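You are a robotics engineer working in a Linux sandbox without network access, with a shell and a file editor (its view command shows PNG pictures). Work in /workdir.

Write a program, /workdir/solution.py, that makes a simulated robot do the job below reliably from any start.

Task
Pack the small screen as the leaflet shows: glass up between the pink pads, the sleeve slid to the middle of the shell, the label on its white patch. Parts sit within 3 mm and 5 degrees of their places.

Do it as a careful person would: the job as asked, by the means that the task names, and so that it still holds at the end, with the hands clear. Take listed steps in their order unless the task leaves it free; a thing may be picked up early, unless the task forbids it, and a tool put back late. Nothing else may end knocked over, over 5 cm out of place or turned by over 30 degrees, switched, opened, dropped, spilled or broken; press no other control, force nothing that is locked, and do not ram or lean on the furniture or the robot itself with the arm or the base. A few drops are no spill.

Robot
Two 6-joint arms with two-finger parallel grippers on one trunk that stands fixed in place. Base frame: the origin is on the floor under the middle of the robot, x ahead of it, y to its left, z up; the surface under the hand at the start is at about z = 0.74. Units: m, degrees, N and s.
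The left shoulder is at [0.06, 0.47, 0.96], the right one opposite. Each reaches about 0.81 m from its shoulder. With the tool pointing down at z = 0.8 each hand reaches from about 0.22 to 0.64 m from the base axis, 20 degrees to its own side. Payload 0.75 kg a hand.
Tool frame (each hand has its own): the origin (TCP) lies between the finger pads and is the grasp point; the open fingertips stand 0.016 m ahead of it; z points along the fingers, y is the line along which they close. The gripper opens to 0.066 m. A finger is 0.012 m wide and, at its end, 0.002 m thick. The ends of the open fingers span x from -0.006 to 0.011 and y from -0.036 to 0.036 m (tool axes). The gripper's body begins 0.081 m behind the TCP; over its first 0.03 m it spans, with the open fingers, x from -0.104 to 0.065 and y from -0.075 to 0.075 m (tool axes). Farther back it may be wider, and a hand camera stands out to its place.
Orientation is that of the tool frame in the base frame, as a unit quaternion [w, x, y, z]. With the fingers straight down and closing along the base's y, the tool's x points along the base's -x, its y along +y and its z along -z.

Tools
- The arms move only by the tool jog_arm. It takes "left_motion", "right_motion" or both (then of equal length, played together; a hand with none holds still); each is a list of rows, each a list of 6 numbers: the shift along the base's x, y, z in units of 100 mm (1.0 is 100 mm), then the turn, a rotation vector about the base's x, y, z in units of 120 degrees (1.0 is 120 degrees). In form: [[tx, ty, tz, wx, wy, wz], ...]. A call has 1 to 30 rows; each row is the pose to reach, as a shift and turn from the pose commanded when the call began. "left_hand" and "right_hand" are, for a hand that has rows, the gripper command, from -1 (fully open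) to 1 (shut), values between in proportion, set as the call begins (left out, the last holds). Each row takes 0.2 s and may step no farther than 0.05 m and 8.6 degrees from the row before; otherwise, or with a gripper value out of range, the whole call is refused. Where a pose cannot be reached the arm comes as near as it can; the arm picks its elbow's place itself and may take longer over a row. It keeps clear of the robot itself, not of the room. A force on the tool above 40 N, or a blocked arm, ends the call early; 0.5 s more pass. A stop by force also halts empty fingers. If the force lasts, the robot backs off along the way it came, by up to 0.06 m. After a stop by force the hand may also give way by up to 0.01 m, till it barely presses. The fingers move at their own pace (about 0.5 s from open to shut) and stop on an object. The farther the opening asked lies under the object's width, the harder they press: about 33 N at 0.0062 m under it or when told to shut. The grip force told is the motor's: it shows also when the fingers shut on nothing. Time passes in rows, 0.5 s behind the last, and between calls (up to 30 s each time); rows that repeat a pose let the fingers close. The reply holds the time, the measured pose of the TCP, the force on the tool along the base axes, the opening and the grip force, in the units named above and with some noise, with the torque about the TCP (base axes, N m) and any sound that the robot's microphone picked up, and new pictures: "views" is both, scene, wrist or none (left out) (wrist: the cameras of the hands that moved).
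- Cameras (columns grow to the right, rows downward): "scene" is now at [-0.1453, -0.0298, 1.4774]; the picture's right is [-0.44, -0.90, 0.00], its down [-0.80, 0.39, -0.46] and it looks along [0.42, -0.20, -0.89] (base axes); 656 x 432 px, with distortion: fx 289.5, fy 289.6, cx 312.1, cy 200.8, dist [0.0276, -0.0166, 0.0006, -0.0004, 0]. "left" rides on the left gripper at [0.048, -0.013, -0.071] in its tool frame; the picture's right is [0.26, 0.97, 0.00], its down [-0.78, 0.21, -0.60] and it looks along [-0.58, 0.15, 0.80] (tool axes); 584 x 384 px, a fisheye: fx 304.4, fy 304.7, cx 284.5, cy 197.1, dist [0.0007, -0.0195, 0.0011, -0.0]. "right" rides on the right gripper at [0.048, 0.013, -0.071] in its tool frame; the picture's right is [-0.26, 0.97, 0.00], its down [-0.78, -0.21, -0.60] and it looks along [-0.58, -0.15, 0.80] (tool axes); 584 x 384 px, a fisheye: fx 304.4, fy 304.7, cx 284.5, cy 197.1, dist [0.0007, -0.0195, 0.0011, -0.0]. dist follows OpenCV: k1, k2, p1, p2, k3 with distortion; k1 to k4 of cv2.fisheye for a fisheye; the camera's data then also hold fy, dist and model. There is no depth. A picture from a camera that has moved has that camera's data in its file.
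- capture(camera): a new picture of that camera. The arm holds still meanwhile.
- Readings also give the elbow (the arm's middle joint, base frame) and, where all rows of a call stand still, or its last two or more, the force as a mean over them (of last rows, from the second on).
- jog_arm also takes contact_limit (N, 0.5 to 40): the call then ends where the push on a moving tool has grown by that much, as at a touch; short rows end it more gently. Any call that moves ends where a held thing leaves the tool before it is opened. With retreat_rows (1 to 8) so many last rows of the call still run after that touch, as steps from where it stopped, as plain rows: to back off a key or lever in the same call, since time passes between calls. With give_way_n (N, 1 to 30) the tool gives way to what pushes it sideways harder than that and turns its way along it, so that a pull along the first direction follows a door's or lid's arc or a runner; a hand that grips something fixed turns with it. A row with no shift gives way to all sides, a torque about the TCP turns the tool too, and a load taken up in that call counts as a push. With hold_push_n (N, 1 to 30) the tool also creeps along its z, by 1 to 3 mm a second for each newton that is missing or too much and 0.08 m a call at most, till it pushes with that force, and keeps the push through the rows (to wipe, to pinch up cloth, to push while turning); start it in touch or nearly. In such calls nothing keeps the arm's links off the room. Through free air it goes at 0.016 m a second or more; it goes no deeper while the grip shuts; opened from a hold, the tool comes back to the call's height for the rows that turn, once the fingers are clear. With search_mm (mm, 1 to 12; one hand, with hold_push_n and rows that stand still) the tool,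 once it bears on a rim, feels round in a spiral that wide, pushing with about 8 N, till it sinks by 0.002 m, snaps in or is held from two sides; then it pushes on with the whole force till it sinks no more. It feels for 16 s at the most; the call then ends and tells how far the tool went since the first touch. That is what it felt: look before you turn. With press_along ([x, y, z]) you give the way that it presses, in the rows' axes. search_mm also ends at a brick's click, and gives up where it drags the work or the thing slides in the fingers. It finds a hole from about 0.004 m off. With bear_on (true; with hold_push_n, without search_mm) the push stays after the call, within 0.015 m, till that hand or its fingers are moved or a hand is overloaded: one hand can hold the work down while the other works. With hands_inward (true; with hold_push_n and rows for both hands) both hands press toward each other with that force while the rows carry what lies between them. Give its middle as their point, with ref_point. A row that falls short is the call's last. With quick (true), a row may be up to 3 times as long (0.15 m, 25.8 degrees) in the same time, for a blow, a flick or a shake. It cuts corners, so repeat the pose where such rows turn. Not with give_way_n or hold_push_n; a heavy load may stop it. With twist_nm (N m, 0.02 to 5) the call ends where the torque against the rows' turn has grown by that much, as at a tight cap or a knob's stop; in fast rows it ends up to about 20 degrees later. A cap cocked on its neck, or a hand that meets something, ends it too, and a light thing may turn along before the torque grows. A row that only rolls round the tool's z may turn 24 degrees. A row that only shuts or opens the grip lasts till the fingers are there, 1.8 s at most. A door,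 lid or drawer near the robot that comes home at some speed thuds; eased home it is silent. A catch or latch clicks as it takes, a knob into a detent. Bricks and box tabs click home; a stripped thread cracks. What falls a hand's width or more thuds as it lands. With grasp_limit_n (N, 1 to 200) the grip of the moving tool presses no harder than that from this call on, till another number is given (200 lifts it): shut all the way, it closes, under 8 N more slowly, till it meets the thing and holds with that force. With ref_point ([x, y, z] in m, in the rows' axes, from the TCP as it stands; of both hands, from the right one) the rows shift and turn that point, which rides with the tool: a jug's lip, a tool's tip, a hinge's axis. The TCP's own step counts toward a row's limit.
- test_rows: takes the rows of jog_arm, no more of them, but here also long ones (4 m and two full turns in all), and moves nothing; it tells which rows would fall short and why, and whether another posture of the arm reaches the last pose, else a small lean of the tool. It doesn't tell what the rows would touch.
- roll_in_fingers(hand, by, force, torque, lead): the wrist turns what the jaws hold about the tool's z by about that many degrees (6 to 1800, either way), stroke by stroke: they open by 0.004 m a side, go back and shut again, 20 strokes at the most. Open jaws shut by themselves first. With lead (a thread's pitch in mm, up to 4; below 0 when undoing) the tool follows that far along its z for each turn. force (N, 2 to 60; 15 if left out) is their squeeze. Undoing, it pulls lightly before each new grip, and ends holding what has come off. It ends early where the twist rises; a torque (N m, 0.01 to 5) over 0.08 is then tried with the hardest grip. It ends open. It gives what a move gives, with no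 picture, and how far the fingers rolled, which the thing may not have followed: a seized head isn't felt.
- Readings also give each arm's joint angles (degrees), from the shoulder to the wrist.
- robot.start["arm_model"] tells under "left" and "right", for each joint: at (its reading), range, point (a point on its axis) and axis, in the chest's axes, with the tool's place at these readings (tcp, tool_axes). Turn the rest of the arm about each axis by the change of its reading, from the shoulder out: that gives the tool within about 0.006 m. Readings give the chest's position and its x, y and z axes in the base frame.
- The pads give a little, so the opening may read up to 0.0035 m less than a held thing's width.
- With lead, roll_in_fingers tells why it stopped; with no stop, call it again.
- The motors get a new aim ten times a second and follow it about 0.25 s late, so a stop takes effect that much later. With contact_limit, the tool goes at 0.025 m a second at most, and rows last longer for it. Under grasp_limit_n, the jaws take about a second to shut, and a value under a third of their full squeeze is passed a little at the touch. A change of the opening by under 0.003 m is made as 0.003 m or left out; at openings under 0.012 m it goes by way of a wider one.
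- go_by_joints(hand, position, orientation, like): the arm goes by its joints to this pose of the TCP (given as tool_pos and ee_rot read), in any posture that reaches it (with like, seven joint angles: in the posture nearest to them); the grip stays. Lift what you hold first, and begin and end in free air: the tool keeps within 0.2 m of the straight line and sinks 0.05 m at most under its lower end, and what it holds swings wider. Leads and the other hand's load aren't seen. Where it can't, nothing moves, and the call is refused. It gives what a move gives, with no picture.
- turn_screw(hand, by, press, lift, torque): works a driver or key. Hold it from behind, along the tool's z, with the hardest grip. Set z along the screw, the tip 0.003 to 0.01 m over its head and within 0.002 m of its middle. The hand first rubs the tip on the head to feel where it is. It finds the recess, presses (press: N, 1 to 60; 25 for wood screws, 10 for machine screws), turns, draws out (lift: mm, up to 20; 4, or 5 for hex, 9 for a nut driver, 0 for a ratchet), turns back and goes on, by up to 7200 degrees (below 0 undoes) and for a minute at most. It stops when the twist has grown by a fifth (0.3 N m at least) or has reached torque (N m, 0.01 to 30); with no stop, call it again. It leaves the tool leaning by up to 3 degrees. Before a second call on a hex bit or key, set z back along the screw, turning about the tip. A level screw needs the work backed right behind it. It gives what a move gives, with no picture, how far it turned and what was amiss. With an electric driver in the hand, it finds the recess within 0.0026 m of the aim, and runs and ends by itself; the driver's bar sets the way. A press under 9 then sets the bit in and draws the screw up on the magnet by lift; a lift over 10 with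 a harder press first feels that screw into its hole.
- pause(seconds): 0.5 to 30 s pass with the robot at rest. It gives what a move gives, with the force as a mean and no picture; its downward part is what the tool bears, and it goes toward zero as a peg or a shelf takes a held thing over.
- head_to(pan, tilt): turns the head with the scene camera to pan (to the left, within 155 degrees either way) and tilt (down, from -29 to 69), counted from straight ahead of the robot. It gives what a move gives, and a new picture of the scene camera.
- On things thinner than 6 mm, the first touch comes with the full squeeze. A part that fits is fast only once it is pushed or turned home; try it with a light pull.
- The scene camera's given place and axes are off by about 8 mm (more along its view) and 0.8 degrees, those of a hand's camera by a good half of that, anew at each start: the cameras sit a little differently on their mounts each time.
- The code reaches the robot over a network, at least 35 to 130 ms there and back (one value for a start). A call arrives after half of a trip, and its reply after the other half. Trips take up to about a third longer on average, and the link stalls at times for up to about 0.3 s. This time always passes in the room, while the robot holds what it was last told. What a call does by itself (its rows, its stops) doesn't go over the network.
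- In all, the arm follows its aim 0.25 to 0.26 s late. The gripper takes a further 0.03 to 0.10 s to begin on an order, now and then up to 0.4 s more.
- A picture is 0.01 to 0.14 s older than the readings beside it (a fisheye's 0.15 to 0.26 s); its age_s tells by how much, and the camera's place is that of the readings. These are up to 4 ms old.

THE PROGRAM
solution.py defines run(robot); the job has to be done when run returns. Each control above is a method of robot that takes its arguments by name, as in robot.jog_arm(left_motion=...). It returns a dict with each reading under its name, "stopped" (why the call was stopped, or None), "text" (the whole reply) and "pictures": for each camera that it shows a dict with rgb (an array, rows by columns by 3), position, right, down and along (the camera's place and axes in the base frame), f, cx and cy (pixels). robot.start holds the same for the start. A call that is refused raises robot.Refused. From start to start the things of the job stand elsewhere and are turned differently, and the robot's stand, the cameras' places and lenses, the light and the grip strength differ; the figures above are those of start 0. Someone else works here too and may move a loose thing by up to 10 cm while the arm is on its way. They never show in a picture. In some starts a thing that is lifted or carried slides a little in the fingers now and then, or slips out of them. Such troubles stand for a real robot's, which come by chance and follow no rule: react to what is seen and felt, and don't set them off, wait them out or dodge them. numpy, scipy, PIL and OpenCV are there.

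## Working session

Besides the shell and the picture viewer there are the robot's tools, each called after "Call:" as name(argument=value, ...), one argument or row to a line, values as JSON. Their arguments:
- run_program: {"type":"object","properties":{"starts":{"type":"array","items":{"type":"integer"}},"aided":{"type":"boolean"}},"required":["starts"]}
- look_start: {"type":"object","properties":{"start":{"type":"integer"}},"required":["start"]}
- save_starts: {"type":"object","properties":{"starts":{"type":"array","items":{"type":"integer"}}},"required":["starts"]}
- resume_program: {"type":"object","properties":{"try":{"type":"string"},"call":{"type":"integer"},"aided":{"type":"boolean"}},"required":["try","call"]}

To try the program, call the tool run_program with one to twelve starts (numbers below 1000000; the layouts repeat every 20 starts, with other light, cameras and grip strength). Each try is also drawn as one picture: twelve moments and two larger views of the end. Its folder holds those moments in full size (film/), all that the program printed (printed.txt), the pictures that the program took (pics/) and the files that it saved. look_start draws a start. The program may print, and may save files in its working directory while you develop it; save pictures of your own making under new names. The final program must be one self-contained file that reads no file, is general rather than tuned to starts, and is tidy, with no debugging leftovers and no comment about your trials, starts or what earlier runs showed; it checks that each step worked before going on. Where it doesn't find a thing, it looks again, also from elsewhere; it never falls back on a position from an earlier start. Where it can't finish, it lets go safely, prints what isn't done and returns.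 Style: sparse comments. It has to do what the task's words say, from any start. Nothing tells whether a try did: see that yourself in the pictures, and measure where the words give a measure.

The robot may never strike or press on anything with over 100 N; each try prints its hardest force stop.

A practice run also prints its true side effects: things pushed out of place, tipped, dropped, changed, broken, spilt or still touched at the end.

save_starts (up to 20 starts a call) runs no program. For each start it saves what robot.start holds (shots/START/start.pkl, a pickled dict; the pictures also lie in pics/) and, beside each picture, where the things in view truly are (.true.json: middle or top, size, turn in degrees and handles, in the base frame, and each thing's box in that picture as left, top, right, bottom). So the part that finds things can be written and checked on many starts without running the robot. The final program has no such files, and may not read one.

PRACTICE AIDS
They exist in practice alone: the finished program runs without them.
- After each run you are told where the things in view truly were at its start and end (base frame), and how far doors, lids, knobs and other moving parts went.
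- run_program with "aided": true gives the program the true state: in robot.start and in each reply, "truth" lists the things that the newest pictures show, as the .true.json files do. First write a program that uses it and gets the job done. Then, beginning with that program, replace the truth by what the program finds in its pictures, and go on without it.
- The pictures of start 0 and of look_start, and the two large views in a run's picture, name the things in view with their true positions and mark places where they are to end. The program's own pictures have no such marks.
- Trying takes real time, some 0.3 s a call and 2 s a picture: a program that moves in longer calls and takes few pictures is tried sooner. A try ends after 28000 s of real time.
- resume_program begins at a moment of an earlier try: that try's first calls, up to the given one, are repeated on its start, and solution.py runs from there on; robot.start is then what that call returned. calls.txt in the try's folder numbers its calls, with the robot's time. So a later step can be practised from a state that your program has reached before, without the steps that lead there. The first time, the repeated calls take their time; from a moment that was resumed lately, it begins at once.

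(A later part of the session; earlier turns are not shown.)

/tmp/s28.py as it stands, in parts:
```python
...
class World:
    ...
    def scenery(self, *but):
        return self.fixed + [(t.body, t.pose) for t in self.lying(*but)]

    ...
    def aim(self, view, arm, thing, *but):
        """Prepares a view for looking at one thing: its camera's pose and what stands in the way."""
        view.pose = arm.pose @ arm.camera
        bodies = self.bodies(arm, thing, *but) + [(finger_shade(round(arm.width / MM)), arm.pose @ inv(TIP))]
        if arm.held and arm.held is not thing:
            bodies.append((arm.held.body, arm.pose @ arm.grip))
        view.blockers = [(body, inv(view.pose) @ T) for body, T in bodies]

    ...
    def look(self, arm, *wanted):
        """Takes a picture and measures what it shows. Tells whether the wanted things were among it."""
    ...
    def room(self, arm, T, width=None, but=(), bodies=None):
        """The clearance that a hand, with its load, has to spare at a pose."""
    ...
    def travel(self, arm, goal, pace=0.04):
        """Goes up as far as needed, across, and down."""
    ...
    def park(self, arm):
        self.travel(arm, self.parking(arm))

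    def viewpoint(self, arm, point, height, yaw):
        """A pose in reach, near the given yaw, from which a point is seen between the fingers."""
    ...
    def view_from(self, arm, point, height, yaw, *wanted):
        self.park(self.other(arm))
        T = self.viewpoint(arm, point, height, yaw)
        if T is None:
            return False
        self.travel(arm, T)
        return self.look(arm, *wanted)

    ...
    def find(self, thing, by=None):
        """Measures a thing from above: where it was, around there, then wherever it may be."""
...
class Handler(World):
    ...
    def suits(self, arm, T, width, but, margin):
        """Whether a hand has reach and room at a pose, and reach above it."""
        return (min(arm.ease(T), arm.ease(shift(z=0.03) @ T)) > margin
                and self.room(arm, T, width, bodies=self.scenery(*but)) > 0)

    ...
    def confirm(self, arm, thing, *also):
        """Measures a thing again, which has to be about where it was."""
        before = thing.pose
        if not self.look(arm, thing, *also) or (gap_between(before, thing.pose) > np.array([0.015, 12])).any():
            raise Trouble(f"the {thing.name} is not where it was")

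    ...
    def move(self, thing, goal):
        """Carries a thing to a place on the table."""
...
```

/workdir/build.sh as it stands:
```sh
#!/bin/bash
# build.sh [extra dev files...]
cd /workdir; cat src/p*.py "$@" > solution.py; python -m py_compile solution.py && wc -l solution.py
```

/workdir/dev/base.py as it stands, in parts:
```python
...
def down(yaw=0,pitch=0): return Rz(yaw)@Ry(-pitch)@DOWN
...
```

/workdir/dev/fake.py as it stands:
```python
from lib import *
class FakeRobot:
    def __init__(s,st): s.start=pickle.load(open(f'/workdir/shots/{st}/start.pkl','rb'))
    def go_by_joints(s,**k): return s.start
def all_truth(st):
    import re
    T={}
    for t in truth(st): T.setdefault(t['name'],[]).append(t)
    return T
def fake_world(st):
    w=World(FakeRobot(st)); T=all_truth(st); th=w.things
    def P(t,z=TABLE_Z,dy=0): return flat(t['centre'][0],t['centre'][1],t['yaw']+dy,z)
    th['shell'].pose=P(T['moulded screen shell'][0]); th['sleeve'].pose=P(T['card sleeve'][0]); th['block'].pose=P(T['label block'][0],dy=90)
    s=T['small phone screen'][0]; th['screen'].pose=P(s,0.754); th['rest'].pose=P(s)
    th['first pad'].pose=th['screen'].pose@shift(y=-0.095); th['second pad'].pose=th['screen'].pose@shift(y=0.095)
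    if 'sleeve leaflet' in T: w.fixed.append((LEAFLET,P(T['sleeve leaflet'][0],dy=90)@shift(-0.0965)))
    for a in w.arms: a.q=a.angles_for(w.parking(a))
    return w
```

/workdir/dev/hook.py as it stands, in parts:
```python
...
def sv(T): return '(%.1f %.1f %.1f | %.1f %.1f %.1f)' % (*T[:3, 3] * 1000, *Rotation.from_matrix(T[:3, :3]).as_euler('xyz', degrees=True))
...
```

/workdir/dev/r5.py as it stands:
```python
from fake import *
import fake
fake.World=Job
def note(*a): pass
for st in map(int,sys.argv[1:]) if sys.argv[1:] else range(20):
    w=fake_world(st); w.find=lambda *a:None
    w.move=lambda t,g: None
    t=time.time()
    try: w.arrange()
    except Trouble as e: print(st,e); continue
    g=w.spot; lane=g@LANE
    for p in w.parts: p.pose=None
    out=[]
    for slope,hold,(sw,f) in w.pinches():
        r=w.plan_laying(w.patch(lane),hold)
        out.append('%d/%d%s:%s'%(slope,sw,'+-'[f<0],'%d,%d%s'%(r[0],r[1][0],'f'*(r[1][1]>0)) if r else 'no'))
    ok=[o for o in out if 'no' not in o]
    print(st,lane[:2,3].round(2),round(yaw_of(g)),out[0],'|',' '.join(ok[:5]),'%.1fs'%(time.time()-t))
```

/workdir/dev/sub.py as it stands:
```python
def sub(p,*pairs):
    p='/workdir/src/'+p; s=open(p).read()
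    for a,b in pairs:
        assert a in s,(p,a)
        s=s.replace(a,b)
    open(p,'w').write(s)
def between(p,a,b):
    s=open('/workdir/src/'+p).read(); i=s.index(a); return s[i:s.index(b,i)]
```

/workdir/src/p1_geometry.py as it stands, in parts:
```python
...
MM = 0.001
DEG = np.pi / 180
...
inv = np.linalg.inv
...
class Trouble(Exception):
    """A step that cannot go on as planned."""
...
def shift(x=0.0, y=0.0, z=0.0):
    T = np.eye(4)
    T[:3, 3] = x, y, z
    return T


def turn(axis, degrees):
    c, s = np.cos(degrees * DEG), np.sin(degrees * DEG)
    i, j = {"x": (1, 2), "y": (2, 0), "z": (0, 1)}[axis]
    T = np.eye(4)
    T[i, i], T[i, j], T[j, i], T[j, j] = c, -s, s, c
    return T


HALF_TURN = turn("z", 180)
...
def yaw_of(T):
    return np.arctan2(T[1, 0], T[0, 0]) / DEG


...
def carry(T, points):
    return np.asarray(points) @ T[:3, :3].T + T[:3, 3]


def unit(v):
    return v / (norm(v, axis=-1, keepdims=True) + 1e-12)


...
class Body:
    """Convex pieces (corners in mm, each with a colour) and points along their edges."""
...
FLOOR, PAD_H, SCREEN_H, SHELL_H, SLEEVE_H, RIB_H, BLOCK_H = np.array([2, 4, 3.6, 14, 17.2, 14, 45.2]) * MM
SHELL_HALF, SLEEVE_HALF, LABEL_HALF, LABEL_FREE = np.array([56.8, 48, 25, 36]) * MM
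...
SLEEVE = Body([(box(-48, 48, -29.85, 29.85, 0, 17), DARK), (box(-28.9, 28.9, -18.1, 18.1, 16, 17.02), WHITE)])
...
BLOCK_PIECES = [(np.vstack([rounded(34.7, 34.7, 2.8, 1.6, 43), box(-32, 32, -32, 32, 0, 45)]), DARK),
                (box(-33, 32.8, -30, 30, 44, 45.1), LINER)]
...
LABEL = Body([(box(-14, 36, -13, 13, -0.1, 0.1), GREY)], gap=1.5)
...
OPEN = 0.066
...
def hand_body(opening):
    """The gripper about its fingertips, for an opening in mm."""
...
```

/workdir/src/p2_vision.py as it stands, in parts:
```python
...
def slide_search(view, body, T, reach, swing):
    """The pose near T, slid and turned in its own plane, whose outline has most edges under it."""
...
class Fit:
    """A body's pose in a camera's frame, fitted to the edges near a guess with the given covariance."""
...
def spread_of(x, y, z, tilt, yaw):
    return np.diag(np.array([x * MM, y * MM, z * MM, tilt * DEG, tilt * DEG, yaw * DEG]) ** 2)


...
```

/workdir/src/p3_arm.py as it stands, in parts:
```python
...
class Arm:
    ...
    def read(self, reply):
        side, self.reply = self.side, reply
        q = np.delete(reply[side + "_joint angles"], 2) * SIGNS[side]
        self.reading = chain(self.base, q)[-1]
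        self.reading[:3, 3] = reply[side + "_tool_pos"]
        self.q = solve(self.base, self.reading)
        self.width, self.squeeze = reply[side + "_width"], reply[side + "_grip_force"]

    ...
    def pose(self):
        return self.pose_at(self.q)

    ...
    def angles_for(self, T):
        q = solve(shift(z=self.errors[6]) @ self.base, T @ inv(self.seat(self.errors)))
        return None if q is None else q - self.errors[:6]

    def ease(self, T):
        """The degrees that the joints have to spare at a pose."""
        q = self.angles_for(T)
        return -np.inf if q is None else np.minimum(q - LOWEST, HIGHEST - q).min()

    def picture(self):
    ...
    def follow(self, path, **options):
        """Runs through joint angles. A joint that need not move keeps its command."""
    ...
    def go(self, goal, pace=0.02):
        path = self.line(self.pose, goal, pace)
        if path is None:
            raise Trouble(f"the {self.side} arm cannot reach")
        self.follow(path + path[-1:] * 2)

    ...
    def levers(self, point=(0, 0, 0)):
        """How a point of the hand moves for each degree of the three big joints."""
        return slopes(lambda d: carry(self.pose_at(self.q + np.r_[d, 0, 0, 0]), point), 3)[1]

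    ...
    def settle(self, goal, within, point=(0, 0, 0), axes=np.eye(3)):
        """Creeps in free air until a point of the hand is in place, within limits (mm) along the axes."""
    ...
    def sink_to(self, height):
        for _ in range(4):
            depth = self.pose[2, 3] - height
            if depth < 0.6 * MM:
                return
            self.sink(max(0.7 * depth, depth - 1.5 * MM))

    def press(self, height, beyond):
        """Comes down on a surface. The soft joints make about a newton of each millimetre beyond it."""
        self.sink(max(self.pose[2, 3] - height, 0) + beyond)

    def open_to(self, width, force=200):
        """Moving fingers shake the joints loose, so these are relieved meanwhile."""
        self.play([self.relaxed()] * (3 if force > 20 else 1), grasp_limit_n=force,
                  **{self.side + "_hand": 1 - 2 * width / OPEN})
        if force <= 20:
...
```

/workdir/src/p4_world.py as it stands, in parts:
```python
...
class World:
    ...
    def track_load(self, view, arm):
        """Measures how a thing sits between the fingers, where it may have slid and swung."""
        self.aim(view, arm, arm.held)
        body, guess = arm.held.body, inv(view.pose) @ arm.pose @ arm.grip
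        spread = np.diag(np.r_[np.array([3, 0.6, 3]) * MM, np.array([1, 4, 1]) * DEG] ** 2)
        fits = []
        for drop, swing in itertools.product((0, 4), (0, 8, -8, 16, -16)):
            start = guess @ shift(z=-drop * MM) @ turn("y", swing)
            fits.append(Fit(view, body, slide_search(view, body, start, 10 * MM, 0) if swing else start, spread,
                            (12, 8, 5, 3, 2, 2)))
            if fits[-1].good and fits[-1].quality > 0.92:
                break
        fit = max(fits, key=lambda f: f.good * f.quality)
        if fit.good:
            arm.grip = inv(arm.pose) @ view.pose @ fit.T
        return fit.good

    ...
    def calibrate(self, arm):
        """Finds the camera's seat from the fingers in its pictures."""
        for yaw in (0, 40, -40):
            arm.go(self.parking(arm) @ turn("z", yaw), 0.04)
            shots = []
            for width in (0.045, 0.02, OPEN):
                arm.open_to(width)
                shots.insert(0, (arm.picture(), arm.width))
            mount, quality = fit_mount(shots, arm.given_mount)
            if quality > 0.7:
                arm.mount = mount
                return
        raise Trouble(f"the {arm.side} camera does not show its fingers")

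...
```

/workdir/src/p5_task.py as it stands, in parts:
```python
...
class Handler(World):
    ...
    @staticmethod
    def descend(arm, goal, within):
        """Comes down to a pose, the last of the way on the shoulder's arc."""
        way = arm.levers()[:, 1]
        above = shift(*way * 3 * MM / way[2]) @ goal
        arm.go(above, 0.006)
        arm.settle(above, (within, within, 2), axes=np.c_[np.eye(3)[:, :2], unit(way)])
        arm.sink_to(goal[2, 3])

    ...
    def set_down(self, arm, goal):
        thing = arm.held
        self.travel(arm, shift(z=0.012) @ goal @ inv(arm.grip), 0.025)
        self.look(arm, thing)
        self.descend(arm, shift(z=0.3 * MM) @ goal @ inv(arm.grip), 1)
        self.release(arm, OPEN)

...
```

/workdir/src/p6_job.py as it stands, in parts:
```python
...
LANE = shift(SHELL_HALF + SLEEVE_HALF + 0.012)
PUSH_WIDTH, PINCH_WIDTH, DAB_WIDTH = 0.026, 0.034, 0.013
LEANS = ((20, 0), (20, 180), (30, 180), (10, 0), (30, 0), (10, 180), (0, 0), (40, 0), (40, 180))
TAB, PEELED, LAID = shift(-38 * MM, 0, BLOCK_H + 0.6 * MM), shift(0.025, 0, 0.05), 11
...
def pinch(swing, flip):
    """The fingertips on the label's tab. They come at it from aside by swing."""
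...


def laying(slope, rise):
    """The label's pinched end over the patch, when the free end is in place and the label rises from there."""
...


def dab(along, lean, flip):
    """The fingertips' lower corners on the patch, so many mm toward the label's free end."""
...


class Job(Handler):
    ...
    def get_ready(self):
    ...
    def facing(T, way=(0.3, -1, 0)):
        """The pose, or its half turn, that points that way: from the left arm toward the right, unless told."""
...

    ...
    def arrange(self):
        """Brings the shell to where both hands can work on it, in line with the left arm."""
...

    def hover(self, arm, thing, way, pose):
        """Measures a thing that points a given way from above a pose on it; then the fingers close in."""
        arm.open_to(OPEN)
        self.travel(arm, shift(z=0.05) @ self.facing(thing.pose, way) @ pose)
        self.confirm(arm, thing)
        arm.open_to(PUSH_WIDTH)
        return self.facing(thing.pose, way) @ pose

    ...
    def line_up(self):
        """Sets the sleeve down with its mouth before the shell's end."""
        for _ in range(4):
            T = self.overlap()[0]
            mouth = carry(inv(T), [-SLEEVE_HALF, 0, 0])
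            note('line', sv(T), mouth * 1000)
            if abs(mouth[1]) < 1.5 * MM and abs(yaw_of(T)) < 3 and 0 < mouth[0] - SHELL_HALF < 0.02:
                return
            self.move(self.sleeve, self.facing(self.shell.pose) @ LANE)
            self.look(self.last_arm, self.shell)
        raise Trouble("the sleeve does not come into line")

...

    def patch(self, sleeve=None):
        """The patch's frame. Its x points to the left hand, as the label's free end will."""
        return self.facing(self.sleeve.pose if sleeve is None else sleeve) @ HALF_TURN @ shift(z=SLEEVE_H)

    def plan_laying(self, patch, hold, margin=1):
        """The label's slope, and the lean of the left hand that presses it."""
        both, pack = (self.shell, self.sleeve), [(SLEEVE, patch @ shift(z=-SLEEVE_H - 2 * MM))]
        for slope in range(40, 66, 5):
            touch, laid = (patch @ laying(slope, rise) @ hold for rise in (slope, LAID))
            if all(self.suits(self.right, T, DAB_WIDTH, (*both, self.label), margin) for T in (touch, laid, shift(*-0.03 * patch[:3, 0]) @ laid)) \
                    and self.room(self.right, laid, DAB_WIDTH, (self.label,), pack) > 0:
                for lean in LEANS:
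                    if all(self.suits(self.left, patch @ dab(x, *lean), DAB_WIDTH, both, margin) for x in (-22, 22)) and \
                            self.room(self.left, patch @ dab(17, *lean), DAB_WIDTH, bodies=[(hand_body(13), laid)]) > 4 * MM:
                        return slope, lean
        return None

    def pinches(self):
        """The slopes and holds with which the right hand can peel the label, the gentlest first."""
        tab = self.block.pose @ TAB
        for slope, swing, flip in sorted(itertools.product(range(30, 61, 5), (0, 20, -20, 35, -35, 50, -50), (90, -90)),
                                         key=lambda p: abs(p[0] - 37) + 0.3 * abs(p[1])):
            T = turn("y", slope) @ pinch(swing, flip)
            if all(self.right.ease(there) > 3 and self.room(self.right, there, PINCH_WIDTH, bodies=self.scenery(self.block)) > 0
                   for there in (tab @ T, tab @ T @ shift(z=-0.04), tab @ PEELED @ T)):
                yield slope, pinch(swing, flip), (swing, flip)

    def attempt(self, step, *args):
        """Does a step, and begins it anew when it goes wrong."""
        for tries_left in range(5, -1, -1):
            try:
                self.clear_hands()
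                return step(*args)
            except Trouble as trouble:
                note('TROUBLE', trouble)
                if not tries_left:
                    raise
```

```bash
cd /workdir/dev; cat > /tmp/e2.py <<'E'
exec(open('/workdir/dev/sub.py').read())
sub('p6_job.py',
(between('p6_job.py','    def patch(self','    def attempt('),
'''    def patch(self, sleeve=None):
        """The patch's frame. Its x points to the left hand, as the label's free end will."""
        return self.facing(self.sleeve.pose if sleeve is None else sleeve) @ HALF_TURN @ shift(z=SLEEVE_H)

    def pinches(self):
        """The slopes and holds with which the right hand can peel the label, the gentlest first."""
        arm, tab, found = self.right, self.block.pose @ TAB, []
        others = self.scenery(self.block, self.shell, self.sleeve)
        for slope, swing, flip in sorted(itertools.product(range(30, 61, 5), (0, 20, -20, 35, -35, 50, -50), (90, -90)),
                                         key=lambda p: abs(p[0] - 37) + 0.5 * abs(p[1])):
            T = turn("y", slope) @ pinch(swing, flip)
            if all(arm.ease(there) > 3 and self.room(arm, there, PINCH_WIDTH, bodies=others) > 0
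                   for there in (tab @ T, tab @ T @ shift(z=-0.04), tab @ PEELED @ T)):
                found.append((slope, pinch(swing, flip)))
        return found

    def plan_laying(self, patch, hold, margin=1):
        """The label's slope, and the lean of the left hand that holds it down."""
        but, pack = (self.shell, self.sleeve, self.label), [(SLEEVE, patch @ shift(z=-SLEEVE_H - 2 * MM))]
        for slope in range(40, 66, 5):
            touch, laid = (patch @ laying(slope, rise) @ hold for rise in (slope, LAID))
            if self.room(self.right, laid, DAB_WIDTH, but, pack) > 0 and all(
                    self.suits(self.right, T, DAB_WIDTH, but, margin) for T in (touch, laid, shift(*-0.03 * patch[:3, 0]) @ laid)):
                for lean in LEANS:
                    T = patch @ dab(17, *lean)
                    if (self.suits(self.left, T, DAB_WIDTH, but, margin)
                            and self.room(self.left, T, DAB_WIDTH, bodies=[(hand_body(13), laid)]) > 4 * MM):
                        return slope, lean
        return None

    def peel(self):
        arm, block = self.right, self.block
        self.find(block, arm)
        ways = [(slope, hold) for slope, hold in self.pinches() if self.plan_laying(self.patch(), hold, 3)]
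        if not ways:
            raise Trouble("the label is out of reach")
        slope, hold = ways[0]
        on_tab = turn("y", slope) @ hold
        note('pinch', slope, sv(hold))
        arm.open_to(PINCH_WIDTH)
        self.travel(arm, block.pose @ TAB @ on_tab @ shift(z=-0.04))
        for back in (0.015, 0):
            self.confirm(arm, block)
            arm.go(block.pose @ TAB @ on_tab @ shift(z=-back), 0.006)
        tab = block.pose @ TAB
        arm.settle(tab @ on_tab, (1.2, 1.2, 1))
        arm.open_to(0, 20)
        arm.held, arm.grip = self.label, inv(hold)
        arm.go(tab @ PEELED @ on_tab, 0.004)
        block.body = Body(BLOCK_PIECES)

    def see_label(self, slope):
        """Shows the label to the left camera, against the table, and measures how it stands in the fingers."""
        left, right, patch = self.left, self.right, self.patch()
        for x, y in ((0, 0.065), (0, -0.065), (0.12, 0), (0.06, 0.08), (0.06, -0.08)):
            there = patch @ shift(x, y, 0.012) @ laying(slope, slope)
            if right.ease(there @ inv(right.grip)) < 0 or self.room(right, there @ inv(right.grip), bodies=self.scenery()) < 5 * MM:
                continue
            self.park(left)
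            self.travel(right, there @ inv(right.grip), 0.025)
            T = self.viewpoint(left, carry(there, [LABEL_FREE / 2, 0, 0]), 0.06, yaw_of(patch) + 180)
            if T is None:
                continue
            self.travel(left, T)
            self.look(right)
            self.look(left)
            view = self.last_view
            self.aim(view, left, self.label)
            guess = slide_search(view, LABEL, inv(view.pose) @ right.pose @ right.grip, 8 * MM, 6)
            fit = Fit(view, LABEL, guess, spread_of(4, 4, 1, 4, 5), (9, 7, 5, 3, 2, 2))
            note('label q %.2f n %d' % (fit.quality, fit.count), sv(inv(right.grip) @ inv(right.pose) @ view.pose @ fit.T))
            if fit.good:
                right.grip = inv(right.pose) @ view.pose @ fit.T
                return True
        return False

    def press_label(self, arm, along, lean):
        goal = self.patch() @ dab(along, *lean)
        arm.go(shift(z=0.005) @ goal, 0.008)
        arm.press(goal[2, 3], 0.003)
        note('dab', sv(inv(self.patch()) @ arm.pose @ inv(dab(0, *lean))), arm.reply[arm.side + '_ft_force'])

    def lay(self):
        """Sets the label's free end on the patch. The left hand holds it there while the right one comes unstuck."""
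        left, right, sleeve = self.left, self.right, self.sleeve
        plan = self.plan_laying(self.patch(), inv(right.grip), -1)
        if plan is None:
            raise Trouble("the label cannot be brought to its patch")
        slope, lean = plan
        note('lay', slope, lean)
        if not self.see_label(slope):
            raise Trouble("the label does not show in the fingers")
        self.travel(left, shift(z=0.045) @ self.patch() @ dab(40, *lean))
        self.travel(right, shift(z=0.012) @ self.patch() @ laying(slope, slope) @ inv(right.grip), 0.025)
        self.confirm(right, sleeve)
        left.open_to(DAB_WIDTH)
        self.look(left)
        patch, end = self.patch(), carry(right.grip, [LABEL_FREE, 0, 0])
        touch, way = patch @ laying(slope, slope) @ inv(right.grip), right.levers(end)[:, 1]
        above = shift(*way * 4 * MM / way[2]) @ touch
        right.go(above, 0.006)
        right.settle(above, (0.7, 0.7, 1.5), end, np.c_[patch[:3, :2], unit(way)])
        note('above', sv(inv(patch) @ right.pose @ right.grip @ shift(LABEL_FREE))); left.picture()
        right.sink_to(touch[2, 3] - 1.5 * MM)
        note('touch', sv(inv(patch) @ right.pose @ right.grip @ shift(LABEL_FREE))); left.picture()
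        rises = np.linspace(slope - 5, LAID, 9)
        right.follow([right.angles_for(patch @ laying(slope, rise) @ inv(right.grip)) for rise in [*rises, LAID]])
        note('laid', sv(inv(patch @ laying(slope, LAID)) @ right.pose @ right.grip)); left.picture()
        self.press_label(left, 17, lean); left.picture()
        right.held, self.label.pose = None, patch
        right.open_to(DAB_WIDTH); left.picture()
        for i in range(3):
            right.go(shift(*-0.01 * patch[:3, 0]) @ shift(z=0.001) @ right.pose, 0.004); left.picture(); right.picture()
            note('back', right.reply['right_ft_force'])
        right.go(shift(z=0.03) @ right.pose, 0.008)
        left.go(shift(z=0.012) @ left.pose, 0.008)

    def smooth(self):
        """Presses the label on, from its free end to its tab."""
        self.find(self.sleeve)
        stations, both = (21, 11, 1, -10, -21), (self.shell, self.sleeve, self.label)
        for arm, lean in itertools.product(self.arms, ((0, 0), (0, 180), *LEANS)):
            if all(self.suits(arm, self.patch() @ dab(x, *lean), DAB_WIDTH, both, 1) for x in stations):
                break
        else:
            raise Trouble("no hand can press the label on")
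        self.hover(arm, self.sleeve, self.patch()[:3, 0], shift(z=SLEEVE_H) @ dab(stations[0], *lean), DAB_WIDTH)
        for along in stations:
            self.press_label(arm, along, lean)
            arm.go(shift(z=0.006) @ arm.pose, 0.008)
        arm.go(shift(z=0.03) @ arm.pose, 0.008)

'''),
("def hover(self, arm, thing, way, pose):","def hover(self, arm, thing, way, pose, width=PUSH_WIDTH):"),
("        arm.open_to(PUSH_WIDTH)\n        return","        arm.open_to(width)\n        return"),
("right.held, self.label.pose = None, patch","right.held = None"),
("self.look(self.last_arm, self.shell)","self.find(self.shell, self.left)"),
)
E
python /tmp/e2.py
cat > l1.py <<'E'


def run(robot):
    w=Job(robot); w.get_ready()
    w.move=lambda t,g:None; w.arrange(); del w.move
    w.move(w.sleeve,w.spot@LANE)
    w.find(w.sleeve,w.left)
    w.peel(); w.lay(); w.smooth()
    w.right.open_to(OPEN); w.view_from(w.right,w.sleeve.pose[:3,3]+[0,0,0.017],0.04,yaw_of(w.patch()),w.sleeve)
E
cd ..; ./build.sh dev/l1.py dev/hook.py; sed -i 's/for slope,hold,(sw,f) in w.pinches():/for slope,hold in w.pinches():\n        sw=round(np.arcsin(-hold[1,2])\/DEG); f=-hold[2,1]/' dev/r5.py; cd dev; python r5.py 12 10 3 6 11 15
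```

```text
1648 solution.pyTraceback (most recent call last):
  File "/workdir/dev/r5.py", line 17, in <module>
    out.append('%d/%d%s:%s'%(slope,sw,'+-'[f<0],'%d,%d%s'%(r[0],r[1][0],'f'*(r[1][1]>0)) if r else 'no'))
                                      ~~~~^^^^^
TypeError: string indices must be integers, not 'numpy.bool'
```

```bash
cd /workdir/dev; sed -i "s/'+-'\[f<0\]/'+-'[int(f<0)]/" r5.py; python r5.py 12 10 3 6 11 15
cat > l1.py <<'E'


def run(robot):
    w=Job(robot); w.get_ready()
    w.attempt(w.slide)
    w.peel(); w.lay(); w.smooth()
    w.right.open_to(OPEN); w.view_from(w.right,w.sleeve.pose[:3,3]+[0,0,0.017],0.04,yaw_of(w.patch()),w.sleeve)
E
cat > /tmp/e3.py <<'E'
exec(open('/workdir/dev/sub.py').read())
sub('p4_world.py',
("""        spread = np.diag(np.r_[np.array([3, 0.6, 3]) * MM, np.array([1, 4, 1]) * DEG] ** 2)
        fits = []
        for drop, swing in itertools.product((0, 4), (0, 8, -8, 16, -16)):""",
"""        spread = np.diag(np.r_[np.array([3, 0.6, 3]) * MM, np.array([1, 4, 1]) * DEG] ** 2)
        if not arm.held.thin:
            spread = spread_of(1.5, 0.6, 0.3, 0.4, 1)
        fits = []
        for drop, swing in itertools.product((0, 4), (0, 8, -8, 16, -16)) if arm.held.thin else [(0, 0)]:"""))
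sub('p5_task.py',
("""    def descend(arm, goal, within):
        \"\"\"Comes down to a pose, the last of the way on the shoulder's arc.\"\"\"
        way = arm.levers()[:, 1]
        above = shift(*way * 3 * MM / way[2]) @ goal""",
"""    def descend(arm, goal, within, last=3 * MM):
        \"\"\"Comes down to a pose, the last of the way on the shoulder's arc.\"\"\"
        way = arm.levers()[:, 1]
        above = shift(*way * last / way[2]) @ goal"""),
("self.descend(arm, shift(z=0.3 * MM) @ goal @ inv(arm.grip), 1)","self.descend(arm, shift(z=0.3 * MM) @ goal @ inv(arm.grip), 1, 5 * MM)"))
E
python /tmp/e3.py; cd ..;  ./build.sh dev/l1.py dev/hook.py
```

```text
12 [ 0.35 -0.14] -64 35/0-:40,30 | 35/0-:40,30 35/0+:40,30 40/0-:40,30 40/0+:40,30 30/0-:40,30 0.3s
10 [ 0.35 -0.14] -64 35/0-:40,30 | 35/0-:40,30 35/0+:40,30 40/0-:40,30 40/0+:40,30 30/0-:40,30 0.3s
3 [ 0.35 -0.09] -62 35/20-:40,30 | 35/20-:40,30 35/20+:40,30 40/20-:40,30 40/20+:40,30 30/20-:40,30 0.3s
6 [ 0.35 -0.18] -66 60/-35-:no |  0.1s
11 [ 0.26 -0.23] -91 35/35+:no |  0.8s
15 [ 0.35 -0.18] -66 40/20-:40,40 | 40/20-:40,40 40/20+:40,40 45/20-:40,40 45/20+:40,40 45/-20-:40,40 0.3s
1648 solution.py
```

Call:
run_program(
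  starts=[10,3],
)

```text
start 10: the program ran to its end; ended at 1011 s after 590 calls; force stops 0; side effects: pack label is still touched; picture: runs/031_start10/film.png
truly, at the start (base frame, m): moulded screen shell middle [0.477, -0.067, 0.747], turned -166.0 degrees; foam pad middle [0.339, 0.114, 0.756], turned 3.0 degrees; small phone screen middle [0.334, 0.209, 0.756], turned 3.0 degrees; foam pad middle [0.329, 0.304, 0.756], turned 3.0 degrees; card sleeve middle [0.346, -0.222, 0.749], turned 70.0 degrees; sleeve label middle [0.412, -0.363, 0.785], turned -25.0 degrees; ribbed pad rest middle [0.334, 0.209, 0.747], turned -87.0 degrees; label block middle [0.436, -0.375, 0.762], turned -115.0 degrees; sleeve leaflet middle [0.715, 0.008, 0.873], turned -77.0 degrees
truly, at the end (base frame, m): moulded screen shell middle [0.354, -0.129, 0.748], turned 116.0 degrees; foam pad middle [0.339, 0.114, 0.756], turned 3.0 degrees; small phone screen middle [0.334, 0.209, 0.756], turned 3.0 degrees; foam pad middle [0.329, 0.304, 0.756], turned 3.0 degrees; card sleeve middle [0.354, -0.13, 0.749], turned -64.0 degrees; sleeve label middle [0.431, -0.373, 0.827], turned -26.0 degrees; label block middle [0.436, -0.375, 0.762], turned -115.0 degrees; ribbed pad rest middle [0.334, 0.209, 0.747], turned -87.0 degrees
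Traceback (most recent call last):
  File "solution.py", line 1626, in run
    try: _run(REC)
         ~~~~^^^^^
  File "solution.py", line 1561, in run
    w.peel(); w.lay(); w.smooth()
              ~~~~~^^
  File "solution.py", line 1501, in lay
    raise Trouble("the label cannot be brought to its patch")
<run_path>.Trouble: the label cannot be brought to its patch

start 3: the program ran to its end; ended at 663 s after 378 calls; force stops 0; side effects: pack label is still touched; picture: runs/031_start3/film.png
truly, at the start (base frame, m): moulded screen shell middle [0.489, 0.019, 0.747], turned -139.0 degrees; foam pad middle [0.376, 0.192, 0.756], turned -3.0 degrees; small phone screen middle [0.38, 0.287, 0.756], turned -3.0 degrees; foam pad middle [0.385, 0.382, 0.756], turned -3.0 degrees; card sleeve middle [0.377, -0.137, 0.749], turned 142.0 degrees; sleeve label middle [0.567, -0.33, 0.785], turned 8.0 degrees; ribbed pad rest middle [0.38, 0.287, 0.747], turned -93.0 degrees; label block middle [0.594, -0.326, 0.762], turned -82.0 degrees
truly, at the end (base frame, m): moulded screen shell middle [0.371, -0.063, 0.748], turned -60.0 degrees; foam pad middle [0.376, 0.192, 0.756], turned -3.0 degrees; small phone screen middle [0.38, 0.287, 0.756], turned -3.0 degrees; foam pad middle [0.385, 0.382, 0.756], turned -3.0 degrees; card sleeve middle [0.371, -0.064, 0.749], turned -60.0 degrees; sleeve label middle [0.59, -0.326, 0.826], turned 8.0 degrees; label block middle [0.594, -0.325, 0.762], turned -82.0 degrees; ribbed pad rest middle [0.38, 0.287, 0.747], turned -93.0 degrees; sleeve leaflet middle [0.742, 0.087, 0.873], turned -70.0 degrees
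Traceback (most recent call last):
  File "solution.py", line 1626, in run
    try: _run(REC)
         ~~~~^^^^^
  File "solution.py", line 1561, in run
    w.peel(); w.lay(); w.smooth()
              ~~~~~^^
  File "solution.py", line 1501, in lay
    raise Trouble("the label cannot be brought to its patch")
<run_path>.Trouble: the label cannot be brought to its patch
```

```bash
cd /workdir; for r in 031_start10 031_start3; do echo == $r; grep -E "line|offset|TROUBLE|lane|press|nudge|pinch|settle|MISSING|REJ|load" runs/$r/notes.txt | sed -E 's/ +/ /g; s/ dq .*//' | cut -c1-130; done
```

```text
== 031_start10
[48] settle r 1 off (-0.1 0.7 -0.5 | -0.1 -0.2 -0.0)
[53] load shell q 0.97 n 121 inn (-0.1 0.1 0.4 | 0.2 -0.7 -0.0) grip (-25.6 -0.1 3.9 | -179.8 -0.8 -179.9)
[56] load shell q 0.94 n 121 inn (0.0 0.0 0.0 | -0.0 0.0 0.0) grip (-25.6 -0.1 3.9 | -179.8 -0.8 -180.0)
[57] settle r 0 off (0.6 0.3 -0.9 | -0.1 0.2 -0.1)
[63] line (-166.7 -106.6 0.0 | -0.0 0.0 45.7) [159.19 -10.64 -0.02]
[74] settle r 2 off (-1.1 -0.3 -0.1 | 0.3 -0.3 0.1)
[80] load sleeve q 0.72 n 144 inn (1.3 -0.6 -1.3 | 0.1 -1.7 -0.2) grip (-9.0 0.5 6.0 | -179.8 -1.6 -180.0)
[83] load sleeve q 0.76 n 143 inn (0.1 0.0 -0.2 | -0.1 -0.2 0.0) grip (-9.1 0.5 6.3 | -179.8 -1.9 -180.0)
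[84] settle r 0 off (0.5 1.0 -1.3 | -0.3 0.1 -0.2)
[96] line (-114.0 -1.3 0.0 | -0.0 0.0 -0.2) [66.04 1.59 -0. ]
[105] settle r 0 off (0.5 1.9 -0.7 | -0.2 0.2 0.2)
[113] load sleeve q 0.73 n 161 inn (1.0 -1.0 0.2 | -0.1 -0.0 -0.8) grip (-12.6 0.8 3.6 | 179.7 -0.4 -179.4)
[115] load sleeve q 0.73 n 161 inn (0.0 -0.0 -0.0 | -0.1 -0.0 -0.0) grip (-12.6 0.8 3.6 | 179.7 -0.4 -179.4)
[119] settle r 3 off (-0.2 0.3 0.1 | -0.1 0.6 0.2)
[130] line (-115.1 -3.1 -0.0 | -0.0 -0.0 0.2) [67.12 2.81 -0. ]
[140] settle r 1 off (0.8 1.5 -0.5 | -0.5 0.5 0.2)
[147] load sleeve q 0.73 n 161 inn (0.5 -1.0 0.1 | -0.0 0.1 -0.6) grip (-12.9 0.8 4.4 | 179.9 -0.6 -179.8)
[149] load sleeve q 0.73 n 161 inn (-0.0 -0.0 0.0 | -0.0 0.0 0.0) grip (-12.9 0.8 4.4 | 179.9 -0.6 -179.8)
[150] settle r 0 off (0.1 1.7 -1.5 | -0.2 0.1 -0.2)
[159] line (-115.7 -2.5 -0.0 | -0.0 -0.0 -0.2) [67.65 2.69 0. ]
[174] settle r 5 off (0.2 1.1 -0.5 | 0.1 0.5 0.2)
[181] load sleeve q 0.71 n 157 inn (0.3 -1.0 0.1 | 0.0 0.2 -0.4) grip (-12.3 0.9 4.7 | 180.0 -0.7 -179.9)
[183] load sleeve q 0.70 n 157 inn (0.0 -0.0 0.0 | -0.0 -0.0 -0.0) grip (-12.3 0.9 4.7 | 180.0 -0.7 -179.9)
[184] settle r 0 off (0.1 0.6 -1.4 | -0.2 0.2 -0.1)
[194] TROUBLE the sleeve does not come into line
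[202] line (-116.0 -1.8 -0.0 | -0.0 -0.0 -0.1) [67.97 1.86 -0.01]
[211] settle r 0 off (-1.0 1.0 -0.6 | -0.0 0.1 0.2)
[217] load sleeve q 0.69 n 156 inn (2.1 -0.6 -1.3 | 0.1 -1.2 -0.7) grip (-11.9 0.5 6.3 | -180.0 -1.5 -179.4)
[219] load sleeve q 0.70 n 157 inn (0.1 0.0 -0.2 | -0.0 -0.1 0.0) grip (-12.0 0.5 6.5 | 180.0 -1.7 -179.5)
[221] settle r 1 off (0.1 -0.8 1.0 | -0.1 0.2 -0.1)
[231] line (-113.2 -1.9 0.0 | -0.0 -0.0 -0.2) [65.18 2.11 -0.01]
[240] settle r 0 off (-0.8 -0.5 0.6 | 0.2 -0.1 -0.0)
[247] load sleeve q 0.71 n 154 inn (1.0 -0.9 0.1 | -0.1 -0.0 -0.3) grip (-11.3 0.9 3.5 | -180.0 -0.1 -179.8)
[249] load sleeve q 0.71 n 154 inn (0.0 -0.0 -0.0 | -0.1 -0.0 -0.0) grip (-11.3 0.9 3.5 | 180.0 -0.1 -179.7)
[250] settle r 0 off (0.2 1.1 -0.5 | -0.4 0.3 -0.1)
[259] line (-115.3 -2.5 -0.0 | -0.0 -0.0 -0.0) [67.34 2.57 -0. ]
[269] settle r 0 off (-0.2 0.3 0.1 | -0.2 0.1 -0.0)
[274] load sleeve q 0.71 n 155 inn (1.3 -1.0 -0.1 | -0.1 -0.1 -0.0) grip (-11.7 0.9 4.4 | 179.8 -0.1 -179.8)
[276] load sleeve q 0.71 n 156 inn (0.0 -0.0 -0.0 | -0.1 -0.0 -0.0) grip (-11.7 1.0 4.5 | 179.7 -0.2 -179.7)
[284] settle r 7 off (-0.3 0.4 1.5 | 0.1 0.7 -0.0)
[294] line (-114.8 -2.5 -0.0 | -0.0 -0.0 -0.2) [66.78 2.71 -0.01]
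[305] settle r 1 off (0.9 1.6 -0.6 | -0.5 0.3 -0.2)
[310] load sleeve q 0.71 n 155 inn (0.2 -0.9 -0.1 | 0.0 0.3 -0.2) grip (-11.7 0.8 4.0 | 180.0 -0.1 -179.7)
[312] load sleeve q 0.71 n 155 inn (0.0 -0.0 -0.0 | -0.0 0.0 0.0) grip (-11.7 0.9 4.0 | 180.0 -0.1 -179.8)
[315] settle r 2 off (-0.0 0.3 1.4 | -0.1 0.2 -0.0)
[326] TROUBLE the sleeve does not come into line
[334] line (-114.0 -3.8 0.0 | -0.0 -0.0 0.2) [65.98 3.59 -0.02]
[344] settle r 1 off (0.2 1.3 0.7 | -0.4 0.1 -0.1)
[351] load sleeve q 0.72 n 162 inn (0.6 -1.1 -0.7 | -0.2 2.1 -0.3) grip (-12.8 1.0 4.6 | 179.5 1.7 -179.6)
[353] load sleeve q 0.72 n 162 inn (-0.0 -0.0 0.0 | -0.0 0.1 0.0) grip (-12.8 1.0 4.5 | 179.5 1.8 -179.6)
[354] settle r 0 off (-0.1 1.1 -0.1 | -0.5 0.4 0.1)
[363] line (-115.4 -3.7 0.0 | -0.0 -0.0 0.0) [67.45 3.64 -0.02]
[372] settle r 0 off (0.8 1.2 -0.9 | -0.4 0.3 0.1)
[377] load sleeve q 0.73 n 162 inn (1.3 -1.1 0.0 | -0.3 -0.1 -0.5) grip (-13.1 0.9 4.6 | 179.6 -0.5 -179.5)
[379] load sleeve q 0.72 n 162 inn (0.0 -0.1 -0.0 | -0.1 0.0 -0.0) grip (-13.1 1.0 4.6 | 179.5 -0.5 -179.5)
[380] settle r 0 off (0.6 0.7 -0.1 | -0.2 0.4 -0.0)
[390] line (-114.7 -3.0 0.0 | -0.0 -0.0 -0.1) [66.68 3.05 -0.01]
[400] settle r 0 off (0.9 1.6 -1.4 | -0.7 0.2 0.0)
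[405] load sleeve q 0.71 n 157 inn (1.0 -0.9 -0.2 | -0.2 0.0 -0.1) grip (-12.4 0.9 3.8 | 179.5 -0.1 -179.9)
[407] load sleeve q 0.71 n 157 inn (0.0 -0.0 -0.0 | -0.1 -0.0 -0.0) grip (-12.4 0.9 3.8 | 179.4 -0.1 -179.9)
[411] settle r 3 off (0.9 0.4 -0.2 | 0.1 0.5 0.0)
[423] line (-113.1 -3.1 0.0 | -0.0 -0.0 0.2) [65.14 2.94 -0.02]
[432] settle r 0 off (0.4 1.0 -0.4 | -0.3 0.3 -0.2)
[438] load sleeve q 0.73 n 162 inn (1.0 -1.0 0.3 | -0.2 -0.2 -0.6) grip (-13.4 0.9 3.7 | 179.7 -0.8 -179.4)
[440] load sleeve q 0.73 n 162 inn (-0.0 0.0 0.0 | -0.0 0.0 0.0) grip (-13.4 0.9 3.6 | 179.6 -0.8 -179.4)
[443] settle r 2 off (-0.1 -0.1 0.5 | -0.1 0.4 -0.0)
[455] TROUBLE the sleeve does not come into line
[463] line (-114.8 -2.4 0.0 | -0.0 -0.0 -0.1) [66.81 2.47 -0.03]
[473] settle r 0 off (-0.8 -0.2 0.0 | 0.1 -0.1 -0.0)
[480] load sleeve q 0.71 n 154 inn (0.9 -1.0 -0.1 | -0.0 0.1 -0.2) grip (-11.5 0.9 2.5 | 179.9 -0.1 -179.9)
[482] load sleeve q 0.70 n 154 inn (0.0 -0.1 -0.0 | -0.0 0.0 0.0) grip (-11.5 1.0 2.5 | 179.9 -0.1 -179.9)
[486] settle r 3 off (0.2 0.7 -0.5 | -0.2 0.1 -0.2)
[497] line (-114.2 -2.2 0.0 | -0.0 -0.0 0.0) [66.19 2.18 -0.02]
[506] settle r 0 off (-0.8 0.7 -0.2 | -0.1 0.2 -0.1)
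[512] load sleeve q 0.67 n 157 inn (2.1 -0.6 -1.3 | 0.1 -1.3 -0.6) grip (-12.3 0.5 5.6 | -180.0 -1.6 -179.4)
[514] load sleeve q 0.71 n 161 inn (0.2 0.1 -0.3 | -0.1 -0.2 0.0) grip (-12.4 0.5 6.0 | 180.0 -1.7 -179.5)
[515] settle r 0 off (0.4 1.1 -1.0 | -0.3 0.2 -0.2)
[525] line (-113.9 -0.7 0.0 | -0.0 -0.0 -0.2) [65.91 0.97 -0.03]
[525] offset (-113.9 -0.7 0.0 | -0.0 -0.0 -0.2)
[525] lane (-113.9 -0.7 0.0 | -0.0 -0.0 -0.2) (34.0 -0.0 19.2 | 180.0 -30.0 180.0) (-62.4 0.0 4.9 | 180.0 20.0 180.0)
[533] press (-0.7 -0.7 -0.6 | 0.4 0.1 -0.1) [-2.5, -2.8, 6.3]
[542] settle l 4 off (0.7 0.2 0.7 | 0.1 0.1 0.1)
[544] lane (-114.0 -0.9 0.1 | -0.0 -0.0 -0.3)
[551] nudge (-11.4 1.4 -0.9 | 0.2 0.3 0.2) holder (-0.4 0.0 0.0 | -0.0 0.0 -0.0)
[552] nudge (-9.6 0.4 -0.7 | -0.1 0.4 0.2) holder (-0.4 0.0 0.0 | -0.0 0.0 -0.0)
[553] nudge (-7.7 0.3 -1.3 | -0.1 0.4 0.2) holder (-0.4 0.0 0.0 | -0.0 0.0 -0.0)
[554] nudge (-5.4 0.1 -0.7 | 0.1 0.3 -0.3) holder (-0.4 0.0 0.0 | -0.0 0.0 -0.0)
[555] nudge (-3.1 0.0 0.4 | 0.1 0.4 -0.3) holder (-0.4 0.0 0.0 | -0.0 0.0 -0.0)
[556] nudge (-0.9 -0.6 -0.9 | -0.3 0.2 0.0) holder (-0.4 0.0 0.0 | -0.0 0.0 -0.0)
[567] offset (-0.2 0.6 0.9 | -0.0 -0.0 -0.3)
[569] pinch 35 (0.0 0.0 0.0 | 90.0 0.0 90.0)
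[586] settle r 9 off (1.3 0.1 0.8 | 0.4 0.4 0.3)
 File "solution.py", line 1626, in run
 File "solution.py", line 1561, in run
 File "solution.py", line 1501, in lay
== 031_start3
[49] settle r 1 off (0.3 -0.5 -0.9 | -0.0 0.4 0.0)
[54] load shell q 0.88 n 117 inn (1.3 -0.1 0.6 | 0.2 -1.0 0.3) grip (-28.8 0.2 5.5 | -180.0 17.8 179.5)
[58] load shell q 0.60 n 117 inn (0.0 0.0 0.0 | -0.0 0.0 -0.0) grip FAILED
[58] look right ['shell'] MISSING q 0.60 n 117 (314.7 -17.9 758.5 | -179.9 17.7 -63.0)
[61] settle r 2 off (0.6 -0.5 -0.7 | 0.1 0.3 -0.2)
[66] line (-147.2 67.5 0.0 | 0.0 0.0 -24.8) [118.32 -19.77 0.01]
[75] settle r 1 off (-0.3 -1.3 -1.3 | 0.1 0.2 0.1)
[83] load sleeve q 0.74 n 163 inn (1.7 -0.3 -0.6 | 0.7 -1.1 -0.2) grip (-11.6 0.3 5.6 | -180.0 -1.3 -179.8)
[87] load sleeve q 0.33 n 163 inn (0.0 0.0 0.0 | -0.0 0.0 0.0) grip FAILED
[87] look right ['sleeve'] MISSING q 0.33 n 163 (351.3 -84.8 758.5 | 180.0 -1.6 117.8)
[88] settle r 0 off (0.8 1.4 -1.5 | -0.3 0.3 0.1)
[99] line (-116.8 -4.8 0.0 | 0.0 0.0 0.2) [68.86 4.62 0. ]
[108] settle r 0 off (-0.8 -1.8 0.7 | 0.3 -0.2 0.1)
[115] load sleeve q 0.73 n 162 inn (-0.1 -0.9 0.2 | -0.0 -0.1 -0.4) grip (-10.9 0.8 3.6 | 179.8 -0.4 -179.8)
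[117] load sleeve q 0.74 n 163 inn (-0.0 -0.0 0.0 | -0.1 0.0 -0.0) grip (-10.9 0.8 3.6 | 179.7 -0.4 -179.8)
[119] settle r 1 off (-0.4 -1.6 1.4 | 0.4 -0.3 -0.2)
[130] line (-116.0 -2.4 0.0 | -0.0 0.0 -0.1) [68.03 2.55 -0. ]
[139] settle r 0 off (0.4 -0.0 -0.8 | -0.2 0.1 0.2)
[145] load sleeve q 0.73 n 162 inn (-0.2 -0.9 0.1 | -0.1 -0.1 -0.3) grip (-10.4 0.8 3.6 | 179.8 -0.1 -179.9)
[146] load sleeve q 0.73 n 162 inn (-0.0 -0.0 0.0 | -0.0 0.0 -0.0) grip (-10.4 0.8 3.6 | 179.8 -0.1 -179.9)
[148] settle r 1 off (-0.2 -0.6 0.3 | 0.2 -0.0 0.1)
[159] line (-116.0 -2.3 0.0 | -0.0 0.0 0.1) [68.02 2.19 0. ]
[169] settle r 0 off (0.9 -0.3 0.3 | -0.3 0.3 0.0)
[174] load sleeve q 0.73 n 162 inn (-0.2 -0.8 0.2 | -0.1 -0.1 -0.1) grip (-11.1 0.8 3.6 | 179.9 -0.3 -179.8)
[175] load sleeve q 0.73 n 162 inn (-0.0 -0.0 0.0 | -0.1 -0.0 -0.0) grip (-11.1 0.8 3.6 | 179.8 -0.3 -179.8)
[178] settle r 2 off (0.2 -1.3 1.8 | 0.2 0.0 -0.1)
[190] TROUBLE the sleeve does not come into line
[198] line (-116.1 -0.9 0.0 | -0.0 0.0 -0.1) [68.08 1.01 -0.02]
[198] offset (-116.1 -0.9 0.0 | -0.0 0.0 -0.1)
[198] lane (-116.1 -0.9 0.0 | -0.0 0.0 -0.1) (34.0 -0.0 19.8 | 180.0 -40.0 180.0) (-63.9 0.0 4.2 | 180.0 10.0 180.0)
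[206] press (0.2 0.1 -0.7 | 0.1 -0.2 -0.1) [-1.2, -1.1, 6.8]
[209] l shell q 0.91 n 107 d 193 chi 1498.8 inn (10.9 -40.0 0.2 | -0.4 0.9 -1.1) REJECTED
[209] TROUBLE the shell is not where it was
[214] r sleeve q 0.92 n 174 d 220 chi 692.6 inn (0.1 14.6 -0.6 | 0.2 -0.2 0.8) REJECTED
[226] settle l 2 off (1.6 0.3 1.1 | -0.1 0.4 -0.1)
[233] load shell q 0.93 n 104 inn (-0.5 0.1 0.4 | -0.1 0.4 -0.2) grip (26.9 0.0 3.7 | -179.9 -1.0 0.3)
[235] load shell q 0.82 n 103 inn (0.0 -0.0 0.0 | 0.1 0.0 -0.0) grip (26.8 0.0 3.6 | -180.0 -1.0 0.3)
[236] settle l 0 off (-0.5 0.4 -1.4 | 0.2 -0.4 -0.0)
[240] line (-133.6 -3.2 0.2 | -0.0 0.0 0.2) [85.63 2.97 -0.13]
[248] settle r 0 off (0.9 0.6 -1.4 | -0.4 0.2 -0.0)
[255] load sleeve q 0.86 n 163 inn (-0.1 -0.2 -0.6 | 0.8 -0.4 -0.2) grip (-11.4 0.3 3.6 | -179.3 -0.7 -179.9)
[257] load sleeve q 0.83 n 163 inn (-0.1 0.3 -0.5 | 1.0 -0.1 -0.0) grip (-11.3 0.0 4.1 | -178.3 -0.7 -179.9)
[261] settle r 3 off (-0.1 0.2 1.4 | -0.4 0.1 -0.1)
[270] line (-116.7 -1.3 0.0 | 0.0 -0.0 -0.0) [68.65 1.4 -0.05]
[270] offset (-116.7 -1.3 0.0 | 0.0 -0.0 -0.0)
[270] lane (-116.7 -1.3 0.0 | 0.0 -0.0 -0.0) (34.0 -0.0 19.8 | 180.0 -40.0 180.0) (-63.9 0.0 4.2 | 180.0 10.0 180.0)
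[277] press (-0.4 -0.1 -1.4 | 0.3 0.0 0.0) [-2.1, -1.7, 4.7]
[282] settle l 0 off (-2.1 0.8 -1.3 | -0.2 -0.4 0.2)
[283] lane (-116.9 -0.6 0.1 | 0.0 -0.0 -0.0)
[290] nudge (-9.7 -0.0 0.3 | -0.0 0.1 -0.0) holder (-0.1 0.0 0.0 | -0.0 0.0 -0.0)
[291] nudge (-7.0 -0.1 -0.2 | -0.0 0.2 -0.0) holder (-0.1 0.0 0.0 | -0.0 0.0 -0.0)
[292] nudge (-2.4 0.9 0.6 | 0.0 -0.0 0.1) holder (-0.2 0.0 0.0 | -0.0 0.0 -0.0)
[293] nudge (-0.7 -0.2 1.3 | -0.1 -0.0 0.0) holder (-0.2 0.0 0.0 | -0.0 0.0 -0.0)
[304] offset (-2.4 0.3 1.0 | -0.0 -0.0 -0.5)
[304] lane (-2.4 0.3 1.0 | -0.0 -0.0 -0.5) (34.0 -0.0 19.2 | 180.0 -30.0 180.0) (-62.4 0.0 4.9 | 180.0 20.0 180.0)
[310] press (-0.3 -0.7 -0.7 | 0.2 -0.3 0.0) [-3.2, -3.2, 8.0]
[314] look left ['shell'] MISSING q 0.09 n 87 (323.6 -7.5 797.0 | -179.9 20.1 118.5)
[314] TROUBLE the shell is not where it was
[320] r sleeve q 1.00 n 119 d 220 chi 201.1 inn (-0.8 14.8 -0.2 | -0.0 0.3 1.4) REJECTED
[320] r sleeve q 1.00 n 118 d 220 chi 201.5 inn (-0.8 14.8 -0.1 | -0.1 0.3 1.4) REJECTED
[323] offset (-2.8 0.7 1.4 | -0.0 -0.0 -0.3)
[323] lane (-2.8 0.7 1.4 | -0.0 -0.0 -0.3) (34.0 -0.0 19.2 | 180.0 -30.0 180.0) (-62.4 0.0 4.9 | 180.0 20.0 180.0)
[329] press (0.1 -1.4 -0.8 | 0.4 -0.4 0.1) [-2.1, -3.2, 6.8]
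[335] settle l 0 off (0.4 0.9 -0.3 | -0.1 0.2 0.1)
[337] lane (-4.1 0.4 1.0 | -0.0 -0.1 -0.0)
[338] nudge (-8.8 1.1 -1.7 | 0.1 0.5 -0.1) holder (0.0 0.0 0.0 | 0.0 0.0 0.0)
[339] nudge (-5.4 0.4 -0.1 | 0.1 -0.2 0.0) holder (0.0 0.0 0.0 | 0.0 0.0 0.0)
[340] nudge (-3.3 0.2 -0.7 | -0.1 0.2 0.0) holder (-0.0 0.0 0.0 | 0.0 0.0 0.0)
[341] nudge (-0.8 -0.5 0.7 | -0.1 0.2 0.0) holder (-0.0 0.0 0.0 | 0.0 0.0 0.0)
[352] offset (-0.5 0.7 1.0 | -0.0 -0.0 -0.3)
[354] pinch 35 (-1.9 -1.4 0.0 | 90.0 0.0 70.0)
[374] settle r 11 off (0.9 0.6 0.9 | 0.3 0.4 0.2)
 File "solution.py", line 1626, in run
 File "solution.py", line 1561, in run
 File "solution.py", line 1501, in lay
```

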